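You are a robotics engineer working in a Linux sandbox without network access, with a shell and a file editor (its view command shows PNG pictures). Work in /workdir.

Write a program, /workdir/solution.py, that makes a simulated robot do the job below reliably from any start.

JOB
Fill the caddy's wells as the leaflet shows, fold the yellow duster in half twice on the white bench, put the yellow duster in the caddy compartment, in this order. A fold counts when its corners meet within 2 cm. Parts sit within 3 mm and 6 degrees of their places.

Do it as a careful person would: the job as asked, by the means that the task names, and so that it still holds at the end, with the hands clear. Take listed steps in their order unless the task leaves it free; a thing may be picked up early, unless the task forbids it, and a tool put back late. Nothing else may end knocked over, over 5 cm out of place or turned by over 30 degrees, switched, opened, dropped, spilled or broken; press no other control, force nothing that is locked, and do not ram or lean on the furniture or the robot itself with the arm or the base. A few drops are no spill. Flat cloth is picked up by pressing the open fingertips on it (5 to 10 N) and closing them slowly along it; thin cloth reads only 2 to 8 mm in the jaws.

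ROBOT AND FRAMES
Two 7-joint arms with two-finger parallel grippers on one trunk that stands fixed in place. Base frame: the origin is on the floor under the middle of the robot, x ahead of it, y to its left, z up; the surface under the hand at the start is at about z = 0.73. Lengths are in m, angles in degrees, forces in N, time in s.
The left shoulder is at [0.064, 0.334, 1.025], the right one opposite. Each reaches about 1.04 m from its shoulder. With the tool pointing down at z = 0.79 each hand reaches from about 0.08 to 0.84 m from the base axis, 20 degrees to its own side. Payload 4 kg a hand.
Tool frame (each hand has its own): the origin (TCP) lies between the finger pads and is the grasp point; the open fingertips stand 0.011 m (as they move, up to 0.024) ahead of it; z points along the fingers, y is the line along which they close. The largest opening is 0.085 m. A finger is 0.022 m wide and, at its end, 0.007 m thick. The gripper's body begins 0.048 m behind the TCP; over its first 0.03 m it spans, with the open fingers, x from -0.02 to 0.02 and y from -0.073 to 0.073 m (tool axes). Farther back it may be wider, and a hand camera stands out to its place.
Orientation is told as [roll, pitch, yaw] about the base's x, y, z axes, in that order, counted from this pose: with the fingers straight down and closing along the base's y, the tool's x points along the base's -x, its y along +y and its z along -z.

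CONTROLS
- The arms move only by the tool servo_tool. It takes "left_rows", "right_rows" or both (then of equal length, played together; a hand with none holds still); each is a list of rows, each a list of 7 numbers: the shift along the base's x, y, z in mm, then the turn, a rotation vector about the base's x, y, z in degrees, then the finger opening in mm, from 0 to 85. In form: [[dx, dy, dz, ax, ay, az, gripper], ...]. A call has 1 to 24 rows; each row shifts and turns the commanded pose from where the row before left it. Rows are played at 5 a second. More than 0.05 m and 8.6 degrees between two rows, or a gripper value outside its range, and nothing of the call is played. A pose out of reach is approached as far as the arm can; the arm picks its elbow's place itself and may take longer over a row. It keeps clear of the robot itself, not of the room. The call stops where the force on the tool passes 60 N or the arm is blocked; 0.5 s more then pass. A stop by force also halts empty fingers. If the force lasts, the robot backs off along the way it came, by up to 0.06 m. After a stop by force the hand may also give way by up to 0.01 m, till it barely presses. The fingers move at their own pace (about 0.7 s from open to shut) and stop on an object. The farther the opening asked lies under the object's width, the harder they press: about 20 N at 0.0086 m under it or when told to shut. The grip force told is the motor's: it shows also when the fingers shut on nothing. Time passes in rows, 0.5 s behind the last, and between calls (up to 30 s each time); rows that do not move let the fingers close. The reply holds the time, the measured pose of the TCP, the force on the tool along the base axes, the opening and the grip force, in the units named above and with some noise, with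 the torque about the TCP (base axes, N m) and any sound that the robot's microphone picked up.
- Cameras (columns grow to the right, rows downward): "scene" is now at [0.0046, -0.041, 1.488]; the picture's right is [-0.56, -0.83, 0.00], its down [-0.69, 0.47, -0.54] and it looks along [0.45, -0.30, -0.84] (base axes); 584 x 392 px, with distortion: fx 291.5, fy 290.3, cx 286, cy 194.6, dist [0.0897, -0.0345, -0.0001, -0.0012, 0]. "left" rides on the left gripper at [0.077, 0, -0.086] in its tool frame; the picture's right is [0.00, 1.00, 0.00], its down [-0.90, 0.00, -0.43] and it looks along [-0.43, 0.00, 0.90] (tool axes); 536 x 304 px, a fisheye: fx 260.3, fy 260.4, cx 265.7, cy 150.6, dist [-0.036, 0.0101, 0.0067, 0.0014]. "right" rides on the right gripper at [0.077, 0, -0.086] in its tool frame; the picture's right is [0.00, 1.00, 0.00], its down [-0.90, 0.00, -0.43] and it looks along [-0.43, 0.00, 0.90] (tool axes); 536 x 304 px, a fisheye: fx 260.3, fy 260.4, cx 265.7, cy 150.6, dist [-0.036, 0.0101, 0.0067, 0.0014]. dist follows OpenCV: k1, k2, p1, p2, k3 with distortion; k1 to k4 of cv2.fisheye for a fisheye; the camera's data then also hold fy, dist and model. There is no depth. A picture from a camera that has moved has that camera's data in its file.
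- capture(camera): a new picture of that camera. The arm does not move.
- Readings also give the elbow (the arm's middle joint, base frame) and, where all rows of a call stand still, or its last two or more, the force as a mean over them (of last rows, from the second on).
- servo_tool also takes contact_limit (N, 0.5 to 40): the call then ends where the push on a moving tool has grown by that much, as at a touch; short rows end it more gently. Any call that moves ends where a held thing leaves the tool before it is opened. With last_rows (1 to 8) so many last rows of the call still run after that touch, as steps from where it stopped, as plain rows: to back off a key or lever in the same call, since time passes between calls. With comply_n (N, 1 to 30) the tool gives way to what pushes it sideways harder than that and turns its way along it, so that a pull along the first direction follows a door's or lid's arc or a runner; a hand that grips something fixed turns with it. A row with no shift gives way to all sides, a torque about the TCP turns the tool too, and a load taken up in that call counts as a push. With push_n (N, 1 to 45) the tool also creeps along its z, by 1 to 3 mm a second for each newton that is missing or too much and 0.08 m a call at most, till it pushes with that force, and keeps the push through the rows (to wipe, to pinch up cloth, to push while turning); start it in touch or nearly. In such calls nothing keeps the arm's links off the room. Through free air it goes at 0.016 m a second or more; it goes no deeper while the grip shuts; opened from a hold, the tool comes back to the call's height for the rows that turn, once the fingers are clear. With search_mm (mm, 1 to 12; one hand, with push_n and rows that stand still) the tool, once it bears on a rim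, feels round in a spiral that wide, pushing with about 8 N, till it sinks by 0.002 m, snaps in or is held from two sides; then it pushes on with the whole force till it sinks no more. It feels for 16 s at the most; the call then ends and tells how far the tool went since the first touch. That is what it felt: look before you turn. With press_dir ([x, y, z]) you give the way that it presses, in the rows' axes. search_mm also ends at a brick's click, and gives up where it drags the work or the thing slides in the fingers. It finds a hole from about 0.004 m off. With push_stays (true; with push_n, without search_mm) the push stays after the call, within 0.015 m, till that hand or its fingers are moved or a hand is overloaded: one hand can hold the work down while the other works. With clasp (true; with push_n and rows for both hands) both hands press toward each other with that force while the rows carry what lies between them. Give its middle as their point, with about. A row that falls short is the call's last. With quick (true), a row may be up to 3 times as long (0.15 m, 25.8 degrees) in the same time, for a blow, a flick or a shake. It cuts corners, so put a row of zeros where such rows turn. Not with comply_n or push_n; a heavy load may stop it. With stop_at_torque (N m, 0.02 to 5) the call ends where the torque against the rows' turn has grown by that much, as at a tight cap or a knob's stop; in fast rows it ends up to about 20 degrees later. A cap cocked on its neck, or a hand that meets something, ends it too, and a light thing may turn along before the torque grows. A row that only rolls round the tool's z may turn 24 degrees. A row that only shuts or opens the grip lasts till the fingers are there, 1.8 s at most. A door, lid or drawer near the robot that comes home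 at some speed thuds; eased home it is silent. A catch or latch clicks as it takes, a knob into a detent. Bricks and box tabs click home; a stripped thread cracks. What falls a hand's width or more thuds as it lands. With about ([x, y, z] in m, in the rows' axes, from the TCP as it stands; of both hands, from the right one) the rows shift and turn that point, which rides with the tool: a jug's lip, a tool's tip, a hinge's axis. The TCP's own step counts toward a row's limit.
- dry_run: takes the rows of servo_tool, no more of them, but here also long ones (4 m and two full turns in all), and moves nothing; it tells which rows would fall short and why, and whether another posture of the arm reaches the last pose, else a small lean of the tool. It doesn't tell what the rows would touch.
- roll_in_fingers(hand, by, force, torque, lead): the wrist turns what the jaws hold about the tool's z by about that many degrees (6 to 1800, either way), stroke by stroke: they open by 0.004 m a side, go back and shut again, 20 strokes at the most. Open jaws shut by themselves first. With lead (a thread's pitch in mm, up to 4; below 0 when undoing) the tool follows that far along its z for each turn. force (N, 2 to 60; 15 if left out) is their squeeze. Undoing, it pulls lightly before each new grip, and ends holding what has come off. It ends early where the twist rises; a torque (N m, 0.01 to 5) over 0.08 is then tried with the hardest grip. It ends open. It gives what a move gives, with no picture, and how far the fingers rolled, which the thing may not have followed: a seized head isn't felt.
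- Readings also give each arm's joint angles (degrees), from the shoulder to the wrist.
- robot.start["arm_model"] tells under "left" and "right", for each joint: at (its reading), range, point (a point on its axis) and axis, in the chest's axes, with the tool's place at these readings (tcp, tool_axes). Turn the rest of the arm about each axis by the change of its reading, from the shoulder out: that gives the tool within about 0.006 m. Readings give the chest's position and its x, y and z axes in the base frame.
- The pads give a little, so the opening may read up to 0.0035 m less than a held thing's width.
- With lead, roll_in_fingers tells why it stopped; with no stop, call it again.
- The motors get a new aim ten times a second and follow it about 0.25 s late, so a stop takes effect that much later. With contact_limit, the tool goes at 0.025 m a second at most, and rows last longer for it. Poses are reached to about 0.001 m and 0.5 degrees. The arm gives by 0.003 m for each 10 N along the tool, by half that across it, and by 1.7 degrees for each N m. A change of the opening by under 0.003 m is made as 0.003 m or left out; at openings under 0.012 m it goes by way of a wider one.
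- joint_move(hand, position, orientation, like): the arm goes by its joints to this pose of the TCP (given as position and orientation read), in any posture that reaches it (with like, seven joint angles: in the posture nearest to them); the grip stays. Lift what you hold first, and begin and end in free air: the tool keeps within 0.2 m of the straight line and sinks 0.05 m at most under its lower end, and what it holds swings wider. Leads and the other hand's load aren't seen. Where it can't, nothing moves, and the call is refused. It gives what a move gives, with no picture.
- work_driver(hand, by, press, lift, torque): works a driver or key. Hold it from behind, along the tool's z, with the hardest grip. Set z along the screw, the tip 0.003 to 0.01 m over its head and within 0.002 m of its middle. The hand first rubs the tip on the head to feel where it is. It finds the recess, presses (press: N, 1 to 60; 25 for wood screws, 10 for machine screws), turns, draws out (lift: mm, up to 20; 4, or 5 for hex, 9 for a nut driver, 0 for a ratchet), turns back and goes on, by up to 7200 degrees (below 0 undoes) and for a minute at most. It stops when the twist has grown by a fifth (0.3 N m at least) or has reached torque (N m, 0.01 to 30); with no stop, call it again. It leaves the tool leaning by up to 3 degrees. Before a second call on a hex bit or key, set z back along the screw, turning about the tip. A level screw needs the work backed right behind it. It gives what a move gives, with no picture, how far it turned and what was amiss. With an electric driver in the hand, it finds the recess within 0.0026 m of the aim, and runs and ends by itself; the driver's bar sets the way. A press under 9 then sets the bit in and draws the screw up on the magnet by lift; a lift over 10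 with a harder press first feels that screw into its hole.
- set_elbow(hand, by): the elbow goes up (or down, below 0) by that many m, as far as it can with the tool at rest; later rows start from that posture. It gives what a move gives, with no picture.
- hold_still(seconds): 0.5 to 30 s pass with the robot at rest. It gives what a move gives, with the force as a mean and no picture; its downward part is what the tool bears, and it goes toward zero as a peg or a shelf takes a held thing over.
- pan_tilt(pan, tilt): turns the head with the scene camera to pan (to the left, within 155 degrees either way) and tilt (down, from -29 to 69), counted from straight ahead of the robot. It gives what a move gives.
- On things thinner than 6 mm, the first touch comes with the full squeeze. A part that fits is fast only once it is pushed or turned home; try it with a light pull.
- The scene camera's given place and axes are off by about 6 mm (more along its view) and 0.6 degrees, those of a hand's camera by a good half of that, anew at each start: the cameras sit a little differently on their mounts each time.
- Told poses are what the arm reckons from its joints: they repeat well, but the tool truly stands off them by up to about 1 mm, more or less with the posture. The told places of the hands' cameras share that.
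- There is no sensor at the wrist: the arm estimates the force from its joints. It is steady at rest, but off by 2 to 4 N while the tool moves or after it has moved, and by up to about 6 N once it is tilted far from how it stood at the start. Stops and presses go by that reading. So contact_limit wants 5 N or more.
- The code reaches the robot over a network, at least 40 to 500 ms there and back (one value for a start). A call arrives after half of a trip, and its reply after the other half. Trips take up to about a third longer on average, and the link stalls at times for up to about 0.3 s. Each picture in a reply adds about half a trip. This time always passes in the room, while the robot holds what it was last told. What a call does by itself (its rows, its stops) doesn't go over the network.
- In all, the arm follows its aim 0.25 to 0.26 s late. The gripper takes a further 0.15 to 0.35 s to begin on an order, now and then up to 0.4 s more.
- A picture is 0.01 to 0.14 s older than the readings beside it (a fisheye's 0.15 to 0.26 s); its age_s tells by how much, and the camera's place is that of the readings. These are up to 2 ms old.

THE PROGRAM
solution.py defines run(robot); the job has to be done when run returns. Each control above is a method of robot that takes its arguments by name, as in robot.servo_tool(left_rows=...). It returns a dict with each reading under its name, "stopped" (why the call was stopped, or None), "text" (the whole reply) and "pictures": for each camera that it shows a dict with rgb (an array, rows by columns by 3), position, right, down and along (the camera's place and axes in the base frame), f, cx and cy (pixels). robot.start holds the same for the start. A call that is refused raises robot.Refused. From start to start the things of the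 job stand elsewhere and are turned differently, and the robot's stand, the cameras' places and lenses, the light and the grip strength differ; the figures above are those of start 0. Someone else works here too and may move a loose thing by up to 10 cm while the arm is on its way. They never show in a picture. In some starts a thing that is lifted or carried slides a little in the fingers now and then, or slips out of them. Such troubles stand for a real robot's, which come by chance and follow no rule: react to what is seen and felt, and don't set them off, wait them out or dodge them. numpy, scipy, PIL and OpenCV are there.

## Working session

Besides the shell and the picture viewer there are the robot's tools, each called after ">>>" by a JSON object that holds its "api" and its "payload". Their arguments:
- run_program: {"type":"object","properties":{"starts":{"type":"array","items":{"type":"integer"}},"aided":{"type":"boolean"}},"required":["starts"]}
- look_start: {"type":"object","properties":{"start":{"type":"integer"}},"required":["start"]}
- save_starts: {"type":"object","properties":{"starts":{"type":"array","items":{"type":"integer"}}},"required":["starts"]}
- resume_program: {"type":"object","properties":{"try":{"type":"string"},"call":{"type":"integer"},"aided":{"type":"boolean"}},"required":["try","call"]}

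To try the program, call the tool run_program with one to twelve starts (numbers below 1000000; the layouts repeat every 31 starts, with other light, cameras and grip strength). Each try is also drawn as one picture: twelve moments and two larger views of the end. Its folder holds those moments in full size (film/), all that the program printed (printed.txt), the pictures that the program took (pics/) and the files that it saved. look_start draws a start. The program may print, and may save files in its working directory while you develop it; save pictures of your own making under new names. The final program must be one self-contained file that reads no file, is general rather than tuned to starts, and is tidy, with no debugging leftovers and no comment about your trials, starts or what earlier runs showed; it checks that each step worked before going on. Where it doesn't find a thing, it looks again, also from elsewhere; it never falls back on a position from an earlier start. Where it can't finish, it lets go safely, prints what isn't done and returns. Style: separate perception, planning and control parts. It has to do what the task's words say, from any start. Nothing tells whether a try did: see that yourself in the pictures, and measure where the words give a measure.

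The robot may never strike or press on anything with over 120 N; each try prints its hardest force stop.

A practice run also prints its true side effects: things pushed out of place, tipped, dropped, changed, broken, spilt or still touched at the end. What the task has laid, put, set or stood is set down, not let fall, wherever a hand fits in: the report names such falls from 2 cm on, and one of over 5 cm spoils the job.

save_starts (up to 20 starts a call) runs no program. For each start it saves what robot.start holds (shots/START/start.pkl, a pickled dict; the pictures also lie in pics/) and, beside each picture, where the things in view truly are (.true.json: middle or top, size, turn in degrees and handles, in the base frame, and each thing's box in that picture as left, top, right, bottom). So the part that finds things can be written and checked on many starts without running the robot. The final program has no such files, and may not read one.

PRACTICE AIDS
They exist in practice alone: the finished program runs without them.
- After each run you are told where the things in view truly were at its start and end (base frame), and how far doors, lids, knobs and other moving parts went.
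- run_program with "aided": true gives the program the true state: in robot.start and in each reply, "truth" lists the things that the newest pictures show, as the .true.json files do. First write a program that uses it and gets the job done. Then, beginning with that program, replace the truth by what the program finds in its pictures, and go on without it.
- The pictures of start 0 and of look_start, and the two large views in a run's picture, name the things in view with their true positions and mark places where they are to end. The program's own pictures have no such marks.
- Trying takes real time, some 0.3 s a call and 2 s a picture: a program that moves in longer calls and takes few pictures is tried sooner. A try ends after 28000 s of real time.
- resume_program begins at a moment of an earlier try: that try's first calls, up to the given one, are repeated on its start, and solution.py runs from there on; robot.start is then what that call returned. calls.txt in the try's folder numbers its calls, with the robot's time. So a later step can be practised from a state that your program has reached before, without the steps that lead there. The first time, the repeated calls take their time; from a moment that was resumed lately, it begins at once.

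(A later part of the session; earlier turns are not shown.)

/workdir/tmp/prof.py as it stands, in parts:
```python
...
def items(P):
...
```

>>> {"api": "run_program", "payload": {"starts": [806,808,809,812,814,817,819,821,827,830,832,835], "aided": false}}

```text
start 806: the program ran to its end; ended at 826 s after 492 calls; force stops 0; side effects: none; picture: runs/060_start806/film.png
truly, at the start (base frame, m): wooden caddy middle [0.359, -0.197, 0.752], turned -90.0 degrees; green wax pot middle [0.449, -0.031, 0.752], turned -7.0 degrees; orange polish bottle middle [0.666, -0.066, 0.768], turned 56.0 degrees; blue polish bottle middle [0.438, -0.352, 0.768], turned -85.0 degrees; white swab tube middle [0.556, -0.043, 0.764], turned -9.0 degrees; red buffing brush middle [0.605, -0.049, 0.766], turned -137.0 degrees; yellow duster middle [0.426, -0.558, 0.73], its own corners [[0.309, -0.417, 0.731], [0.285, -0.665, 0.731], [0.535, -0.692, 0.731], [0.559, -0.444, 0.731]], 100% lying open; white bench top [0.497, -0.377, 0.73], turned -90.0 degrees; caddy compartment top [0.333, -0.197, 0.745], turned -90.0 degrees; polishing project board middle [0.402, -0.197, 0.734], turned -90.0 degrees; light switch rocker middle [0.784, -0.2, 1.193], turned to 7.0 degrees (shut -7.0, open 7.0); polishing kit leaflet middle [0.686, -0.347, 0.863], turned -90.0 degrees; primer can middle [0.717, -0.677, 0.809], turned -105.0 degrees; door lever middle [0.822, 0.162, 1.021], turned to -0.0 degrees (shut 0.0, open 40.0)
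truly, at the end (base frame, m): wooden caddy middle [0.359, -0.197, 0.752], turned -90.0 degrees; green wax pot middle [0.451, -0.107, 0.769], turned -90.0 degrees; orange polish bottle middle [0.451, -0.159, 0.785], turned -92.0 degrees; blue polish bottle middle [0.452, -0.208, 0.785], turned -91.0 degrees; white swab tube middle [0.451, -0.252, 0.781], turned -91.0 degrees; red buffing brush middle [0.451, -0.293, 0.783], turned 24.0 degrees; yellow duster middle [0.328, -0.208, 0.751], its own corners [[0.272, -0.275, 0.747], [0.271, -0.27, 0.747], [0.273, -0.268, 0.746], [0.279, -0.267, 0.748]], 27% lying open; white bench top [0.497, -0.377, 0.73], turned -90.0 degrees; caddy compartment top [0.333, -0.197, 0.745], turned -90.0 degrees
truly, parts that move: light switch rocker turns from -7 (shut) to 7 (open) degrees: 7 at the start, 7 to 7 on the way, 7 at the end; door lever turns from 0 (shut) to 40 (open) degrees: -0 at the start, -0 to -0 on the way, -0 at the end
Done.

start 808: the program ran to its end; ended at 842 s after 492 calls; force stops 0; side effects: none; picture: runs/060_start808/film.png
truly, at the start (base frame, m): wooden caddy middle [0.429, 0.079, 0.752], turned -45.0 degrees; green wax pot middle [0.595, 0.13, 0.761], turned 44.0 degrees; orange polish bottle middle [0.691, 0.091, 0.769], turned 111.0 degrees; blue polish bottle middle [0.387, 0.252, 0.768], turned -53.0 degrees; white swab tube middle [0.528, 0.381, 0.764], turned 61.0 degrees; red buffing brush middle [0.641, 0.055, 0.766], turned 117.0 degrees; yellow duster middle [0.687, -0.095, 0.73], its own corners [[0.504, -0.093, 0.731], [0.678, -0.273, 0.731], [0.861, -0.099, 0.731], [0.688, 0.08, 0.73]], 100% lying open; white bench top [0.653, 0.049, 0.73],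 turned -45.0 degrees; caddy compartment top [0.41, 0.061, 0.745], turned -45.0 degrees; polishing project board middle [0.459, 0.11, 0.734], turned -45.0 degrees; polishing kit leaflet middle [0.766, 0.204, 0.863], turned -45.0 degrees; door lever middle [0.503, 0.66, 1.021], turned to -0.0 degrees (shut 0.0, open 40.0)
truly, at the end (base frame, m): wooden caddy middle [0.428, 0.079, 0.752], turned -45.0 degrees; green wax pot middle [0.43, 0.207, 0.769], turned -45.0 degrees; orange polish bottle middle [0.467, 0.17, 0.785], turned -44.0 degrees; blue polish bottle middle [0.5, 0.136, 0.785], turned -44.0 degrees; white swab tube middle [0.531, 0.105, 0.781], turned -47.0 degrees; red buffing brush middle [0.562, 0.076, 0.783], turned 117.0 degrees; yellow duster middle [0.415, 0.047, 0.751], its own corners [[0.423, -0.039, 0.748], [0.421, -0.037, 0.746], [0.42, -0.034, 0.746], [0.422, -0.029, 0.749]], 27% lying open; white bench top [0.653, 0.049, 0.73], turned -45.0 degrees; caddy compartment top [0.41, 0.061, 0.745], turned -45.0 degrees; door lever middle [0.503, 0.66, 1.021], turned to -0.0 degrees (shut 0.0, open 40.0); polishing project board middle [0.459, 0.109, 0.734], turned -45.0 degrees
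truly, parts that move: door lever turns from 0 (shut) to 40 (open) degrees: -0 at the start, -0 to -0 on the way, -0 at the end
Done.

start 809: the program ran to its end; ended at 875 s after 490 calls; force stops 0; side effects: none; picture: runs/060_start809/film.png
truly, at the start (base frame, m): wooden caddy middle [0.499, 0.15, 0.752], turned -45.0 degrees; green wax pot middle [0.642, 0.446, 0.752], turned -157.0 degrees; orange polish bottle middle [0.726, 0.141, 0.768], turned 148.0 degrees; blue polish bottle middle [0.539, 0.412, 0.768], turned 24.0 degrees; white swab tube middle [0.697, 0.222, 0.773], turned -72.0 degrees; red buffing brush middle [0.6, 0.298, 0.775], turned -128.0 degrees; yellow duster middle [0.758, -0.025, 0.73], its own corners [[0.575, -0.023, 0.731], [0.749, -0.202, 0.731], [0.932, -0.029, 0.731], [0.758, 0.151, 0.731]], 100% lying open; white bench top [0.724, 0.12, 0.73], turned -45.0 degrees; caddy compartment top [0.481, 0.132, 0.745], turned -45.0 degrees; polishing project board middle [0.53, 0.18, 0.734], turned -45.0 degrees; polishing kit leaflet middle [0.836, 0.275, 0.863], turned -45.0 degrees
truly, at the end (base frame, m): wooden caddy middle [0.499, 0.15, 0.752], turned -45.0 degrees; green wax pot middle [0.501, 0.279, 0.769], turned -45.0 degrees; orange polish bottle middle [0.538, 0.242, 0.785], turned -45.0 degrees; blue polish bottle middle [0.572, 0.207, 0.785], turned -46.0 degrees; white swab tube middle [0.603, 0.177, 0.781], turned -47.0 degrees; red buffing brush middle [0.633, 0.147, 0.783], turned -138.0 degrees; yellow duster middle [0.488, 0.116, 0.751], its own corners [[0.491, 0.028, 0.748], [0.49, 0.034, 0.747], [0.489, 0.038, 0.746], [0.49, 0.037, 0.749]], 27% lying open; white bench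 top [0.724, 0.12, 0.73], turned -45.0 degrees; caddy compartment top [0.481, 0.132, 0.745], turned -45.0 degrees; door middle [0.369, 0.935, 0.999], turned to 0.0 degrees (shut 0.0, open 100.0); door lever middle [0.573, 0.731, 1.021], turned to -0.0 degrees (shut 0.0, open 40.0)
truly, parts that move: door turns from 0 (shut) to 100 (open) degrees: 0 at the start, 0 to 0 on the way, 0 at the end; door lever turns from 0 (shut) to 40 (open) degrees: -0 at the start, -0 to -0 on the way, -0 at the end
Done.

start 812: the program ran to its end; ended at 1051 s after 587 calls; force stops 0; side effects: none; picture: runs/060_start812/film.png
truly, at the start (base frame, m): wooden caddy middle [0.395, 0.069, 0.752], turned -139.0 degrees; green wax pot middle [0.518, 0.237, 0.761], turned -45.0 degrees; orange polish bottle middle [0.68, 0.077, 0.744], turned 38.0 degrees; blue polish bottle middle [0.637, 0.041, 0.768], turned -30.0 degrees; white swab tube middle [0.513, 0.354, 0.764], turned 151.0 degrees; red buffing brush middle [0.574, 0.421, 0.766], turned 15.0 degrees; yellow duster middle [0.696, -0.146, 0.73], its own corners [[0.514, -0.165, 0.731], [0.707, -0.323, 0.731], [0.869, -0.13, 0.731], [0.676, 0.027, 0.731]], 100% lying open; white bench top [0.653, 0.049, 0.73], turned -45.0 degrees; caddy compartment top [0.378, 0.089, 0.745], turned -139.0 degrees; polishing project board middle [0.459, 0.11, 0.734], turned -45.0 degrees; light switch rocker middle [0.731, 0.377, 1.193], turned to 7.0 degrees (shut -7.0, open 7.0); polishing kit leaflet middle [0.766, 0.204, 0.863], turned -45.0 degrees
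truly, at the end (base frame, m): wooden caddy middle [0.395, 0.069, 0.752], turned -139.0 degrees; green wax pot middle [0.523, 0.058, 0.769], turned -139.0 degrees; orange polish bottle middle [0.484, 0.026, 0.785], turned -139.0 degrees; blue polish bottle middle [0.447, -0.006, 0.785], turned -138.0 degrees; white swab tube middle [0.414, -0.036, 0.781], turned -138.0 degrees; red buffing brush middle [0.382, -0.063, 0.783], turned 86.0 degrees; yellow duster middle [0.365, 0.089, 0.751], its own corners [[0.279, 0.091, 0.748], [0.281, 0.09, 0.747], [0.285, 0.092, 0.746], [0.289, 0.088, 0.749]], 27% lying open; white bench top [0.653, 0.049, 0.73], turned -45.0 degrees; caddy compartment top [0.378, 0.089, 0.745], turned -139.0 degrees; door lever middle [0.503, 0.66, 1.021], turned to -0.0 degrees (shut 0.0, open 40.0); polishing project board middle [0.459, 0.11, 0.734], turned -45.0 degrees; light switch rocker middle [0.731, 0.377, 1.193], turned to 7.0 degrees (shut -7.0, open 7.0)
truly, parts that move: light switch rocker turns from -7 (shut) to 7 (open) degrees: 7 at the start, 7 to 7 on the way, 7 at the end; door lever turns from 0 (shut) to 40 (open) degrees: -0 at the start, -0 to -0 on the way, -0 at the end
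Done.

start 814: the program ran to its end; ended at 737 s after 452 calls; force stops 0; side effects: none; picture: runs/060_start814/film.png
truly, at the start (base frame, m): wooden caddy middle [0.442, 0.046, 0.752], turned -43.0 degrees; green wax pot middle [0.493, 0.245, 0.761], turned 19.0 degrees; orange polish bottle middle [0.665, 0.098, 0.777], turned -71.0 degrees; blue polish bottle middle [0.572, 0.162, 0.777], turned 158.0 degrees; white swab tube middle [0.482, 0.335, 0.764], turned 97.0 degrees; red buffing brush middle [0.431, 0.304, 0.766], turned -33.0 degrees; yellow duster middle [0.684, -0.133, 0.73], its own corners [[0.501, -0.131, 0.731], [0.674, -0.31, 0.731], [0.857, -0.137, 0.731], [0.684, 0.041, 0.731]], 100% lying open; white bench top [0.653, 0.049, 0.73], turned -45.0 degrees; caddy compartment top [0.424, 0.027, 0.745], turned -43.0 degrees; light switch rocker middle [0.731, 0.377, 1.193], turned to 7.0 degrees (shut -7.0, open 7.0); polishing project board middle [0.471, 0.077, 0.734], turned -43.0 degrees; polishing kit leaflet middle [0.766, 0.204, 0.863], turned -45.0 degrees; door lever middle [0.503, 0.66, 1.021], turned to -0.0 degrees (shut 0.0, open 40.0)
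truly, at the end (base frame, m): wooden caddy middle [0.442, 0.046, 0.752], turned -43.0 degrees; green wax pot middle [0.439, 0.174, 0.769], turned -45.0 degrees; orange polish bottle middle [0.477, 0.139, 0.785], turned -42.0 degrees; blue polish bottle middle [0.512, 0.106, 0.785], turned -44.0 degrees; white swab tube middle [0.544, 0.076, 0.781], turned -45.0 degrees; red buffing brush middle [0.575, 0.047, 0.783], turned -54.0 degrees; yellow duster middle [0.428, 0.013, 0.751], its own corners [[0.438, -0.071, 0.747], [0.436, -0.07, 0.747], [0.435, -0.067, 0.746], [0.436, -0.062, 0.748]], 26% lying open; white bench top [0.653, 0.049, 0.73], turned -45.0 degrees; caddy compartment top [0.424, 0.027, 0.745], turned -43.0 degrees; door lever middle [0.503, 0.66, 1.021], turned to -0.0 degrees (shut 0.0, open 40.0); light switch rocker middle [0.731, 0.377, 1.193], turned to 7.0 degrees (shut -7.0, open 7.0); polishing project board middle [0.471, 0.077, 0.734], turned -43.0 degrees
truly, parts that move: light switch rocker turns from -7 (shut) to 7 (open) degrees: 7 at the start, 7 to 7 on the way, 7 at the end; door lever turns from 0 (shut) to 40 (open) degrees: -0 at the start, -0 to -0 on the way, -0 at the end
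Done.

start 817: the program ran to its end; ended at 701 s after 441 calls; force stops 0; side effects: none; picture: runs/060_start817/film.png
truly, at the start (base frame, m): wooden caddy middle [0.47, 0.041, 0.752], turned -47.0 degrees; green wax pot middle [0.585, 0.163, 0.761], turned 26.0 degrees; orange polish bottle middle [0.525, 0.231, 0.777], turned -22.0 degrees; blue polish bottle middle [0.543, 0.332, 0.768], turned 9.0 degrees; white swab tube middle [0.689, 0.002, 0.765], turned -78.0 degrees; red buffing brush middle [0.73, 0.052, 0.766], turned 40.0 degrees; yellow duster middle [0.723, -0.131, 0.73], its own corners [[0.54, -0.129, 0.731], [0.713, -0.308, 0.731], [0.897, -0.135, 0.731], [0.723, 0.044, 0.73]], 100% lying open; white bench top [0.689, 0.014, 0.73], turned -45.0 degrees; caddy compartment top [0.451, 0.023, 0.745], turned -47.0 degrees; polishing project board middle [0.501, 0.07, 0.734], turned -47.0 degrees; polishing kit leaflet middle [0.801, 0.169, 0.863], turned -45.0 degrees; door lever middle [0.538, 0.625, 1.021], turned to -0.0 degrees (shut 0.0, open 40.0)
truly, at the end (base frame, m): wooden caddy middle [0.47, 0.041, 0.752], turned -47.0 degrees; green wax pot middle [0.476, 0.17, 0.769], turned -47.0 degrees; orange polish bottle middle [0.512, 0.131, 0.785], turned -47.0 degrees; blue polish bottle middle [0.544, 0.096, 0.785], turned -49.0 degrees; white swab tube middle [0.574, 0.064, 0.781], turned -48.0 degrees; red buffing brush middle [0.603, 0.033, 0.783], turned 132.0 degrees; yellow duster middle [0.451, 0.01, 0.751], its own corners [[0.452, -0.078, 0.747], [0.454, -0.071, 0.747], [0.454, -0.068, 0.746], [0.452, -0.068, 0.749]], 26% lying open; white bench top [0.689, 0.014, 0.73], turned -45.0 degrees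; caddy compartment top [0.45, 0.023, 0.745], turned -47.0 degrees; door lever middle [0.538, 0.625, 1.021], turned to -0.0 degrees (shut 0.0, open 40.0); light switch rocker middle [0.766, 0.342, 1.193], turned to 7.0 degrees (shut -7.0, open 7.0); polishing project board middle [0.501, 0.07, 0.734], turned -47.0 degrees; door middle [0.334, 0.829, 0.999], turned to 0.0 degrees (shut 0.0, open 100.0)
truly, parts that move: door lever turns from 0 (shut) to 40 (open) degrees: -0 at the start, -0 to -0 on the way, -0 at the end; door turns from 0 (shut) to 100 (open) degrees: 0 at the start, 0 to 0 on the way, 0 at the end; light switch rocker turns from -7 (shut) to 7 (open) degrees: 7 at the start, 7 to 7 on the way, 7 at the end
Done.

start 819: the program ran to its end; ended at 792 s after 471 calls; force stops 0; side effects: none; picture: runs/060_start819/film.png
truly, at the start (base frame, m): wooden caddy middle [0.457, -0.042, 0.752], turned -37.0 degrees; green wax pot middle [0.618, 0.072, 0.761], turned 21.0 degrees; orange polish bottle middle [0.717, 0.004, 0.768], turned -50.0 degrees; blue polish bottle middle [0.511, 0.173, 0.777], turned -45.0 degrees; white swab tube middle [0.524, 0.262, 0.764], turned -98.0 degrees; red buffing brush middle [0.609, 0.258, 0.766], turned -169.0 degrees; yellow duster middle [0.74, -0.233, 0.73], its own corners [[0.558, -0.212, 0.731], [0.712, -0.408, 0.731], [0.912, -0.254, 0.731], [0.758, -0.058, 0.731]], 100% lying open; white bench top [0.689, -0.057, 0.73], turned -45.0 degrees; caddy compartment top [0.441, -0.063, 0.745], turned -37.0 degrees; polishing project board middle [0.494, 0.004, 0.734], turned -45.0 degrees; light switch rocker middle [0.766, 0.271, 1.193], turned to 7.0 degrees (shut -7.0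, open 7.0); polishing kit leaflet middle [0.801, 0.098, 0.863], turned -45.0 degrees; door lever middle [0.538, 0.554, 1.021], turned to -0.0 degrees (shut 0.0, open 40.0)
truly, at the end (base frame, m): wooden caddy middle [0.457, -0.042, 0.752], turned -37.0 degrees; green wax pot middle [0.441, 0.085, 0.769], turned -37.0 degrees; orange polish bottle middle [0.483, 0.054, 0.785], turned -37.0 degrees; blue polish bottle middle [0.521, 0.024, 0.785], turned -36.0 degrees; white swab tube middle [0.556, -0.001, 0.781], turned -38.0 degrees; red buffing brush middle [0.59, -0.027, 0.783], turned 162.0 degrees; yellow duster middle [0.447, -0.074, 0.75], its own corners [[0.467, -0.159, 0.748], [0.465, -0.157, 0.747], [0.464, -0.153, 0.746], [0.466, -0.148, 0.749]], 27% lying open; white bench top [0.689, -0.057, 0.73], turned -45.0 degrees; caddy compartment top [0.441, -0.063, 0.745], turned -37.0 degrees; door lever middle [0.538, 0.554, 1.021], turned to -0.0 degrees (shut 0.0, open 40.0); polishing project board middle [0.494, 0.004, 0.734], turned -45.0 degrees; light switch rocker middle [0.766, 0.271, 1.193], turned to 7.0 degrees (shut -7.0, open 7.0)
truly, parts that move: light switch rocker turns from -7 (shut) to 7 (open) degrees: 7 at the start, 7 to 7 on the way, 7 at the end; door lever turns from 0 (shut) to 40 (open) degrees: -0 at the start, -0 to -0 on the way, -0 at the end; door turns from 0 (shut) to 100 (open) degrees: 0 at the start, 0 to 0 on the way, 0 at the end
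Done.

start 821: the program ran to its end; ended at 824 s after 534 calls; force stops 0; side effects: none; picture: runs/060_start821/film.png
truly, at the start (base frame, m): wooden caddy middle [0.359, -0.147, 0.752], turned -90.0 degrees; green wax pot middle [0.605, -0.019, 0.752], turned -36.0 degrees; orange polish bottle middle [0.524, -0.181, 0.777], turned 101.0 degrees; blue polish bottle middle [0.529, 0.022, 0.768], turned 174.0 degrees; white swab tube middle [0.469, -0.312, 0.764], turned -154.0 degrees; red buffing brush middle [0.454, 0.012, 0.766], turned -55.0 degrees; yellow duster middle [0.419, -0.454, 0.73], its own corners [[0.291, -0.323, 0.731], [0.286, -0.572, 0.731], [0.539, -0.579, 0.731], [0.543, -0.33, 0.731]], 100% lying open; white bench top [0.497, -0.327, 0.73], turned -90.0 degrees; caddy compartment top [0.333, -0.147, 0.745], turned -90.0 degrees; door middle [0.822, 0.5, 0.999], turned to 0.0 degrees (shut 0.0, open 100.0); primer can middle [0.717, -0.627, 0.809], turned -105.0 degrees; door lever middle [0.822, 0.211, 1.021], turned to -0.0 degrees (shut 0.0, open 40.0); silicone tub middle [0.697, -0.807, 0.78], turned -76.0 degrees
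truly, at the end (base frame, m): wooden caddy middle [0.359, -0.146, 0.752], turned -90.0 degrees; green wax pot middle [0.452, -0.057, 0.769], turned -92.0 degrees; orange polish bottle middle [0.451, -0.109, 0.785], turned -89.0 degrees; blue polish bottle middle [0.452, -0.156, 0.785], turned -90.0 degrees; white swab tube middle [0.451, -0.201, 0.781], turned -93.0 degrees; red buffing brush middle [0.452, -0.243, 0.783], turned -85.0 degrees; yellow duster middle [0.328, -0.159, 0.751], its own corners [[0.272, -0.223, 0.747], [0.277, -0.228, 0.747], [0.279, -0.222, 0.746], [0.279, -0.217, 0.749]], 27% lying open; white bench top [0.497, -0.327, 0.73], turned -90.0 degrees; caddy compartment top [0.333, -0.147, 0.745], turned -90.0 degrees
truly, parts that move: door turns from 0 (shut) to 100 (open) degrees: 0 at the start, 0 to 0 on the way, 0 at the end; door lever turns from 0 (shut) to 40 (open) degrees: -0 at the start, -0 to -0 on the way, -0 at the end
Done.

start 827: the program ran to its end; ended at 634 s after 433 calls; force stops 0; side effects: none; picture: runs/060_start827/film.png
truly, at the start (base frame, m): wooden caddy middle [0.413, 0.077, 0.752], turned -45.0 degrees; green wax pot middle [0.507, 0.248, 0.761], turned -44.0 degrees; orange polish bottle middle [0.616, 0.138, 0.777], turned 50.0 degrees; blue polish bottle middle [0.558, 0.166, 0.777], turned -67.0 degrees; white swab tube middle [0.682, 0.038, 0.765], turned -12.0 degrees; red buffing brush middle [0.658, 0.092, 0.766], turned 158.0 degrees; yellow duster middle [0.687, -0.095, 0.73], its own corners [[0.504, -0.093, 0.731], [0.678, -0.273, 0.731], [0.861, -0.099, 0.731], [0.688, 0.08, 0.731]], 100% lying open; white bench top [0.653, 0.049, 0.73], turned -45.0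 degrees; caddy compartment top [0.395, 0.058, 0.745], turned -45.0 degrees; light switch rocker middle [0.731, 0.377, 1.193], turned to 7.0 degrees (shut -7.0, open 7.0); polishing kit leaflet middle [0.756, 0.201, 0.863], turned -45.0 degrees; door lever middle [0.503, 0.66, 1.021], turned to -0.0 degrees (shut 0.0, open 40.0); polishing project board middle [0.444, 0.107, 0.734], turned -45.0 degrees
truly, at the end (base frame, m): wooden caddy middle [0.414, 0.076, 0.752], turned -45.0 degrees; green wax pot middle [0.414, 0.205, 0.769], turned -45.0 degrees; orange polish bottle middle [0.452, 0.168, 0.785], turned -44.0 degrees; blue polish bottle middle [0.485, 0.134, 0.785], turned -44.0 degrees; white swab tube middle [0.517, 0.104, 0.781], turned -46.0 degrees; red buffing brush middle [0.547, 0.074, 0.783], turned 159.0 degrees; yellow duster middle [0.398, 0.046, 0.751], its own corners [[0.406, -0.041, 0.748], [0.406, -0.038, 0.747], [0.403, -0.035, 0.746], [0.405, -0.031, 0.749]], 27% lying open; white bench top [0.653, 0.049, 0.73], turned -45.0 degrees; caddy compartment top [0.395, 0.058, 0.745], turned -45.0 degrees; door lever middle [0.503, 0.66, 1.021], turned to -0.0 degrees (shut 0.0, open 40.0); polishing project board middle [0.444, 0.107, 0.734], turned -45.0 degrees; light switch rocker middle [0.731, 0.377, 1.193], turned to 7.0 degrees (shut -7.0, open 7.0)
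truly, parts that move: light switch rocker turns from -7 (shut) to 7 (open) degrees: 7 at the start, 7 to 7 on the way, 7 at the end; door lever turns from 0 (shut) to 40 (open) degrees: -0 at the start, -0 to -0 on the way, -0 at the end
Done.

start 830: the program ran to its end; ended at 785 s after 482 calls; force stops 0; side effects: none; picture: runs/060_start830/film.png
truly, at the start (base frame, m): wooden caddy middle [0.407, 0.102, 0.752], turned -139.0 degrees; green wax pot middle [0.55, 0.368, 0.752], turned 159.0 degrees; orange polish bottle middle [0.668, 0.1, 0.768], turned -33.0 degrees; blue polish bottle middle [0.476, 0.279, 0.777], turned -45.0 degrees; white swab tube middle [0.596, 0.066, 0.773], turned -96.0 degrees; red buffing brush middle [0.558, 0.197, 0.775], turned -45.0 degrees; yellow duster middle [0.732, -0.14, 0.73], its own corners [[0.55, -0.158, 0.731], [0.742, -0.317, 0.731], [0.905, -0.125, 0.731], [0.713, 0.034, 0.731]], 100% lying open; white bench top [0.653, 0.049, 0.73], turned -45.0 degrees; caddy compartment top [0.39, 0.121, 0.745], turned -139.0 degrees; polishing project board middle [0.459, 0.11, 0.734], turned -45.0 degrees; polishing kit leaflet middle [0.766, 0.204, 0.863], turned -45.0 degrees; door lever middle [0.503, 0.66, 1.021], turned to -0.0 degrees (shut 0.0, open 40.0)
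truly, at the end (base frame, m): wooden caddy middle [0.407, 0.102, 0.752], turned -139.0 degrees; green wax pot middle [0.536, 0.092, 0.769], turned -138.0 degrees; orange polish bottle middle [0.497, 0.058, 0.785], turned -138.0 degrees; blue polish bottle middle [0.461, 0.026, 0.785], turned -138.0 degrees; white swab tube middle [0.428, -0.003, 0.781], turned -138.0 degrees; red buffing brush middle [0.396, -0.031, 0.783], turned -74.0 degrees; yellow duster middle [0.379, 0.121, 0.751], its own corners [[0.291, 0.123, 0.748], [0.296, 0.121, 0.747], [0.3, 0.123, 0.746], [0.303, 0.121, 0.749]], 26% lying open; white bench top [0.653, 0.049, 0.73], turned -45.0 degrees; caddy compartment top [0.39, 0.121, 0.745], turned -139.0 degrees; door lever middle [0.503, 0.66, 1.021], turned to -0.0 degrees (shut 0.0, open 40.0); polishing project board middle [0.459, 0.11, 0.734], turned -45.0 degrees; light switch rocker middle [0.731, 0.377, 1.193], turned to 7.0 degrees (shut -7.0, open 7.0)
truly, parts that move: door lever turns from 0 (shut) to 40 (open) degrees: -0 at the start, -0 to -0 on the way, -0 at the end; light switch rocker turns from -7 (shut) to 7 (open) degrees: 7 at the start, 7 to 7 on the way, 7 at the end
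Done.

start 832: the program ran to its end; ended at 1059 s after 613 calls; force stops 0; side effects: none; picture: runs/060_start832/film.png
truly, at the start (base frame, m): wooden caddy middle [0.499, 0.079, 0.752], turned -45.0 degrees; green wax pot middle [0.549, 0.262, 0.761], turned -132.0 degrees; orange polish bottle middle [0.725, 0.063, 0.745], turned 37.0 degrees; blue polish bottle middle [0.369, 0.172, 0.768], turned 139.0 degrees; white swab tube middle [0.671, 0.033, 0.764], turned 155.0 degrees; red buffing brush middle [0.572, 0.351, 0.766], turned -144.0 degrees; yellow duster middle [0.767, -0.145, 0.73], its own corners [[0.584, -0.129, 0.731], [0.743, -0.321, 0.731], [0.939, -0.163, 0.731], [0.781, 0.03, 0.731]], 100% lying open; white bench top [0.724, 0.049, 0.73], turned -45.0 degrees; caddy compartment top [0.481, 0.061, 0.745], turned -45.0 degrees; polishing project board middle [0.53, 0.11, 0.734], turned -45.0 degrees; polishing kit leaflet middle [0.836, 0.204, 0.863], turned -45.0 degrees; door lever middle [0.573, 0.66, 1.021], turned to -0.0 degrees (shut 0.0, open 40.0)
truly, at the end (base frame, m): wooden caddy middle [0.499, 0.079, 0.752], turned -45.0 degrees; green wax pot middle [0.5, 0.208, 0.769], turned -45.0 degrees; orange polish bottle middle [0.538, 0.171, 0.785], turned -44.0 degrees; blue polish bottle middle [0.571, 0.137, 0.785], turned -46.0 degrees; white swab tube middle [0.602, 0.106, 0.781], turned -47.0 degrees; red buffing brush middle [0.633, 0.076, 0.783], turned -157.0 degrees; yellow duster middle [0.486, 0.051, 0.751], its own corners [[0.49, -0.038, 0.747], [0.488, -0.029, 0.747], [0.487, -0.025, 0.746], [0.489, -0.029, 0.749]], 27% lying open; white bench top [0.724, 0.049, 0.73], turned -45.0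 degrees; caddy compartment top [0.481, 0.061, 0.745], turned -45.0 degrees; door middle [0.369, 0.864, 0.999], turned to 0.0 degrees (shut 0.0, open 100.0); door lever middle [0.573, 0.66, 1.021], turned to -0.0 degrees (shut 0.0, open 40.0)
truly, parts that move: door lever turns from 0 (shut) to 40 (open) degrees: -0 at the start, -0 to -0 on the way, -0 at the end; door turns from 0 (shut) to 100 (open) degrees: 0 at the start, 0 to 0 on the way, 0 at the end
Done.

start 835: the program ran to its end; ended at 657 s after 446 calls; force stops 0; side effects: none; picture: runs/060_start835/film.png
truly, at the start (base frame, m): wooden caddy middle [0.426, 0.068, 0.752], turned -44.0 degrees; green wax pot middle [0.523, 0.212, 0.761], turned 27.0 degrees; orange polish bottle middle [0.625, 0.118, 0.777], turned -44.0 degrees; blue polish bottle middle [0.472, 0.3, 0.777], turned 149.0 degrees; white swab tube middle [0.391, 0.268, 0.764], turned 51.0 degrees; red buffing brush middle [0.666, 0.072, 0.766], turned -152.0 degrees; yellow duster middle [0.734, -0.149, 0.73], its own corners [[0.552, -0.129, 0.731], [0.707, -0.325, 0.731], [0.906, -0.171, 0.731], [0.752, 0.025, 0.731]], 100% lying open; white bench top [0.653, 0.049, 0.73], turned -45.0 degrees; caddy compartment top [0.408, 0.05, 0.745], turned -44.0 degrees; light switch rocker middle [0.731, 0.377, 1.193], turned to 7.0 degrees (shut -7.0, open 7.0); polishing project board middle [0.456, 0.099, 0.734], turned -44.0 degrees; door lever middle [0.502, 0.66, 1.021], turned to -0.0 degrees (shut 0.0, open 40.0); polishing kit leaflet middle [0.76, 0.202, 0.863], turned -44.0 degrees
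truly, at the end (base frame, m): wooden caddy middle [0.426, 0.068, 0.752], turned -44.0 degrees; green wax pot middle [0.425, 0.197, 0.769], turned -44.0 degrees; orange polish bottle middle [0.463, 0.16, 0.785], turned -45.0 degrees; blue polish bottle middle [0.497, 0.127, 0.785], turned -43.0 degrees; white swab tube middle [0.53, 0.096, 0.781], turned -45.0 degrees; red buffing brush middle [0.559, 0.066, 0.783], turned -151.0 degrees; yellow duster middle [0.411, 0.036, 0.75], its own corners [[0.422, -0.048, 0.748], [0.421, -0.048, 0.746], [0.42, -0.043, 0.746], [0.422, -0.038, 0.749]], 26% lying open; white bench top [0.653, 0.049, 0.73], turned -45.0 degrees; caddy compartment top [0.408, 0.05, 0.745], turned -44.0 degrees; door lever middle [0.502, 0.66, 1.021], turned to -0.0 degrees (shut 0.0, open 40.0); light switch rocker middle [0.731, 0.377, 1.193], turned to 7.0 degrees (shut -7.0, open 7.0); polishing project board middle [0.456, 0.099, 0.734], turned -44.0 degrees
truly, parts that move: light switch rocker turns from -7 (shut) to 7 (open) degrees: 7 at the start, 7 to 7 on the way, 7 at the end; door lever turns from 0 (shut) to 40 (open) degrees: -0 at the start, -0 to -0 on the way, -0 at the end
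Done.
```

```bash
cd /workdir && for d in runs/060_start*; do cmp -s $d/solution.py solution.py || echo "DIFFERS $d"; done; cat runs/060_start*/printed.txt | sort | uniq -c; grep -nE "open\(|pickle|truth|import os|imread|imwrite|np\.load|TODO|debug" solution.py; grep -nE "^\s*#" solution.py | grep -v -- "-----" | cut -c1-160; cat > tmp/j60.py <<'EOF'
import numpy as np, itertools
# start: caddy (x,y,yaw), parts (x,y,z,yaw) in well order, duster corners, duster middle
D={
806:((.359,-.197,-90),[(.451,-.107,.769,-90),(.451,-.159,.785,-92),(.452,-.208,.785,-91),(.451,-.252,.781,-91),(.451,-.293,.783,24)],[[.272,-.275,.747],[.271,-.27,.747],[.273,-.268,.746],[.279,-.267,.748]],(.328,-.208)),
808:((.428,.079,-45),[(.43,.207,.769,-45),(.467,.17,.785,-44),(.5,.136,.785,-44),(.531,.105,.781,-47),(.562,.076,.783,117)],[[.423,-.039,.748],[.421,-.037,.746],[.42,-.034,.746],[.422,-.029,.749]],(.415,.047)),
809:((.499,.15,-45),[(.501,.279,.769,-45),(.538,.242,.785,-45),(.572,.207,.785,-46),(.603,.177,.781,-47),(.633,.147,.783,-138)],[[.491,.028,.748],[.49,.034,.747],[.489,.038,.746],[.49,.037,.749]],(.488,.116)),
812:((.395,.069,-139),[(.523,.058,.769,-139),(.484,.026,.785,-139),(.447,-.006,.785,-138),(.414,-.036,.781,-138),(.382,-.063,.783,86)],[[.279,.091,.748],[.281,.09,.747],[.285,.092,.746],[.289,.088,.749]],(.365,.089)),
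814:((.442,.046,-43),[(.439,.174,.769,-45),(.477,.139,.785,-42),(.512,.106,.785,-44),(.544,.076,.781,-45),(.575,.047,.783,-54)],[[.438,-.071,.747],[.436,-.07,.747],[.435,-.067,.746],[.436,-.062,.748]],(.428,.013)),
817:((.47,.041,-47),[(.476,.17,.769,-47),(.512,.131,.785,-47),(.544,.096,.785,-49),(.574,.064,.781,-48),(.603,.033,.783,132)],[[.452,-.078,.747],[.454,-.071,.747],[.454,-.068,.746],[.452,-.068,.749]],(.451,.01)),
819:((.457,-.042,-37),[(.441,.085,.769,-37),(.483,.054,.785,-37),(.521,.024,.785,-36),(.556,-.001,.781,-38),(.59,-.027,.783,162)],[[.467,-.159,.748],[.465,-.157,.747],[.464,-.153,.746],[.466,-.148,.749]],(.447,-.074)),
821:((.359,-.146,-90),[(.452,-.057,.769,-92),(.451,-.109,.785,-89),(.452,-.156,.785,-90),(.451,-.201,.781,-93),(.452,-.243,.783,-85)],[[.272,-.223,.747],[.277,-.228,.747],[.279,-.222,.746],[.279,-.217,.749]],(.328,-.159)),
827:((.414,.076,-45),[(.414,.205,.769,-45),(.452,.168,.785,-44),(.485,.134,.785,-44),(.517,.104,.781,-46),(.547,.074,.783,159)],[[.406,-.041,.748],[.406,-.038,.747],[.403,-.035,.746],[.405,-.031,.749]],(.398,.046)),
830:((.407,.102,-139),[(.536,.092,.769,-138),(.497,.058,.785,-138),(.461,.026,.785,-138),(.428,-.003,.781,-138),(.396,-.031,.783,-74)],[[.291,.123,.748],[.296,.121,.747],[.3,.123,.746],[.303,.121,.749]],(.379,.121)),
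832:((.499,.079,-45),[(.5,.208,.769,-45),(.538,.171,.785,-44),(.571,.137,.785,-46),(.602,.106,.781,-47),(.633,.076,.783,-157)],[[.49,-.038,.747],[.488,-.029,.747],[.487,-.025,.746],[.489,-.029,.749]],(.486,.051)),
835:((.426,.068,-44),[(.425,.197,.769,-44),(.463,.16,.785,-45),(.497,.127,.785,-43),(.53,.096,.781,-45),(.559,.066,.783,-151)],[[.422,-.048,.748],[.421,-.048,.746],[.42,-.043,.746],[.422,-.038,.749]],(.411,.036))}
W=np.array([[.0921,y] for y in (.090,.038,-.010,-.054,-.096)]); Z=.747+np.array([.0436,.0753,.0753,.068,.071])/2
for s,(c,P,K,m) in D.items():
    a=np.radians(c[2]+90); R=np.array([[np.cos(a),-np.sin(a)],[np.sin(a),np.cos(a)]]); P=np.array(P); K=np.array(K)
    loc=lambda p:(np.array(p)[...,:2]-c[:2])@R
    off=np.linalg.norm(np.c_[loc(P)-W,P[:,2]-Z],axis=1).max(); k=loc(np.vstack([K[:,:2],m]))
    print(s,'part off %.1f mm'%(off*1000),'label %d deg'%abs(P[:4,3]-c[2]).max(),'corners %.0f mm'%(1000*max(np.linalg.norm(p-q) for p,q in itertools.combinations(K,2))),'inside',bool(np.all((k>[-.1121,-.1123])&(k<[.0606,.1123]))))
EOF
python3 tmp/j60.py
```

```text
     12 Done.
1933:    def follow_open(self, hand, way):
2570:        rig.follow_open(hand, in_rows([rig.aim[hand], moved(rig.aim[hand], away)], 0.008))
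2571:        rig.follow_open(hand, in_rows([rig.aim[hand], leaned_into_reach(hand, rig.aim[hand].p + UP * 0.06, rig.aim[hand].R)], 0.02))
2590:        stopped = rig.follow_open(hand, in_rows(sliding(rig.aim[hand], frames), 0.008))
2591:        rig.follow_open(hand, in_rows([rig.aim[hand], moved(rig.aim[hand], UP * 0.03)], 0.01))
16:# Geometry
120:# The robot's shape and reach
227:# The things of the job. Each has a frame with x toward its back, y to its left and z up.
228:# Colours are told as shares of the bench's white.
258:# A part is round. Its frame stands on the middle of its foot, with the label toward -x.
259:# profile: (radius, height) from the foot up; bands: (up to this height, colour); label: (from, to, colour);
260:# waist: the height at which it is best taken when it lies.
354:# Perception: pictures and edges
576:# Perception: bench, leaflet and caddy
720:# Perception: the parts
1046:# Perception: the duster
1050:# The duster at one stage of folding: its depth and width, and the height of its top.
1056:# corners: near right, far right, far left, near left; shown: which of them were in plain view, not inferred;
1057:# area: which cells of the bench's grid are yellow (1), are not (0) or were not seen (nan).
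1166:# Planning: free space and routes
1171:# How far from the wall behind the bench the hand is planned to work, and how near it may pass.
1291:# Planning: taking a part and setting it down
1523:# Planning: handling the duster
1526:# Two fingertips on the cloth or the bench, `width` apart along `across`, with the anchor between them.
1533:# Jaws that take the duster by its faces where it stands out over the bench's edge. It leaves them at `point` toward
1534:# `forward`, dipping by `dip` degrees. The camera is to the left (`side` 1) or the right (-1), and the wrist
1535:# `askew` degrees to the right.
1830:# Control: the arms and their cameras
1995:# Control: getting about the bench and looking at it
2194:# Control: filling the wells
2471:# Control: folding and stowing the duster
2806:# The job
806 part off 1.4 mm label 2 deg corners 11 mm inside True
808 part off 1.3 mm label 2 deg corners 10 mm inside True
809 part off 1.4 mm label 2 deg corners 10 mm inside True
812 part off 1.6 mm label 1 deg corners 10 mm inside True
814 part off 1.0 mm label 2 deg corners 9 mm inside True
817 part off 0.9 mm label 2 deg corners 10 mm inside True
819 part off 1.7 mm label 1 deg corners 11 mm inside True
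821 part off 1.4 mm label 3 deg corners 11 mm inside True
827 part off 1.5 mm label 1 deg corners 10 mm inside True
830 part off 1.3 mm label 1 deg corners 12 mm inside True
832 part off 1.1 mm label 2 deg corners 13 mm inside True
835 part off 1.6 mm label 1 deg corners 10 mm inside True
```

View /workdir/runs/060_start832/film.png

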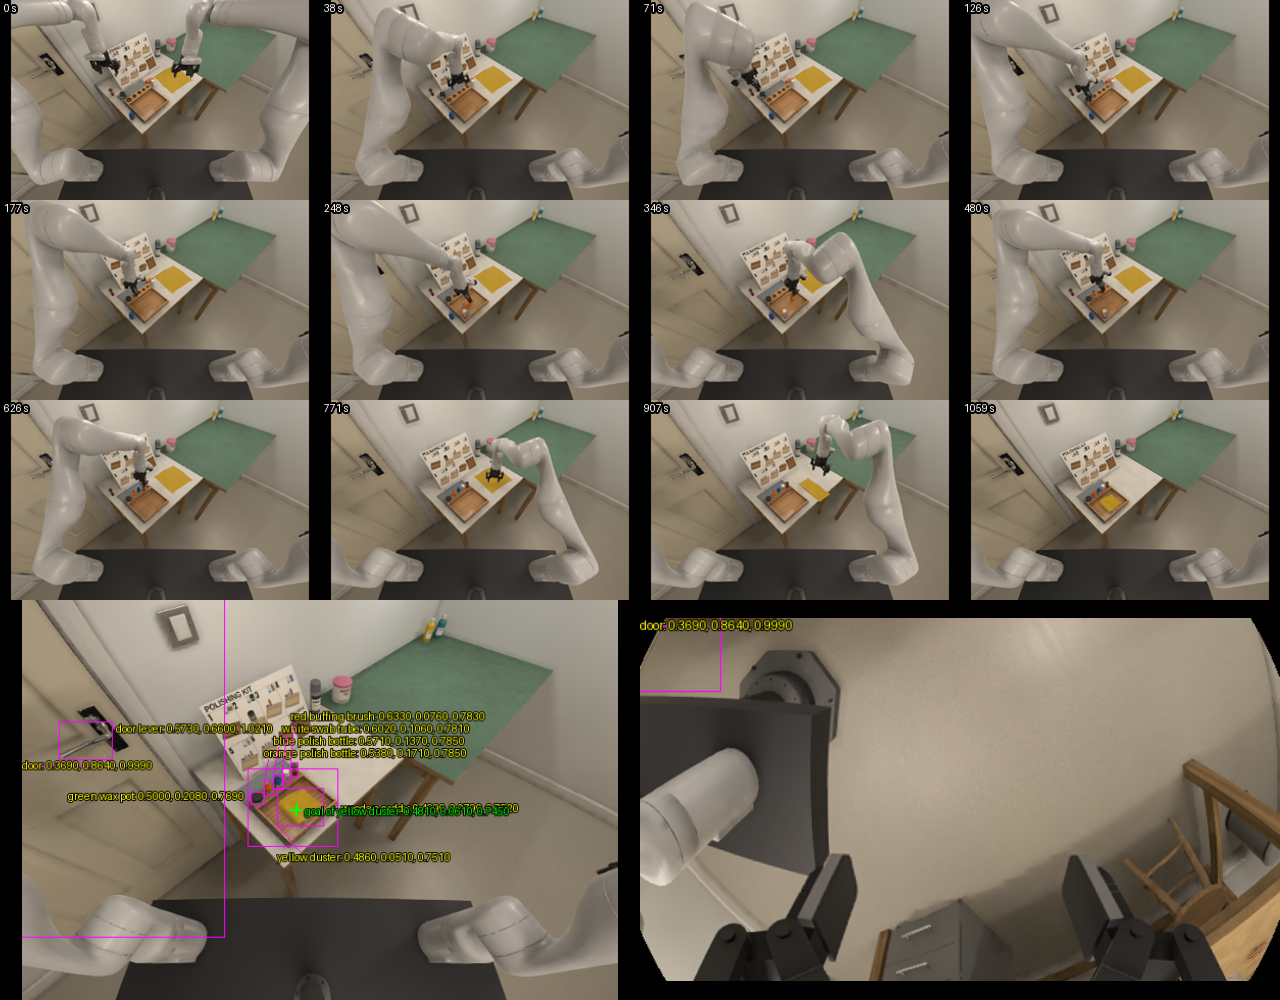

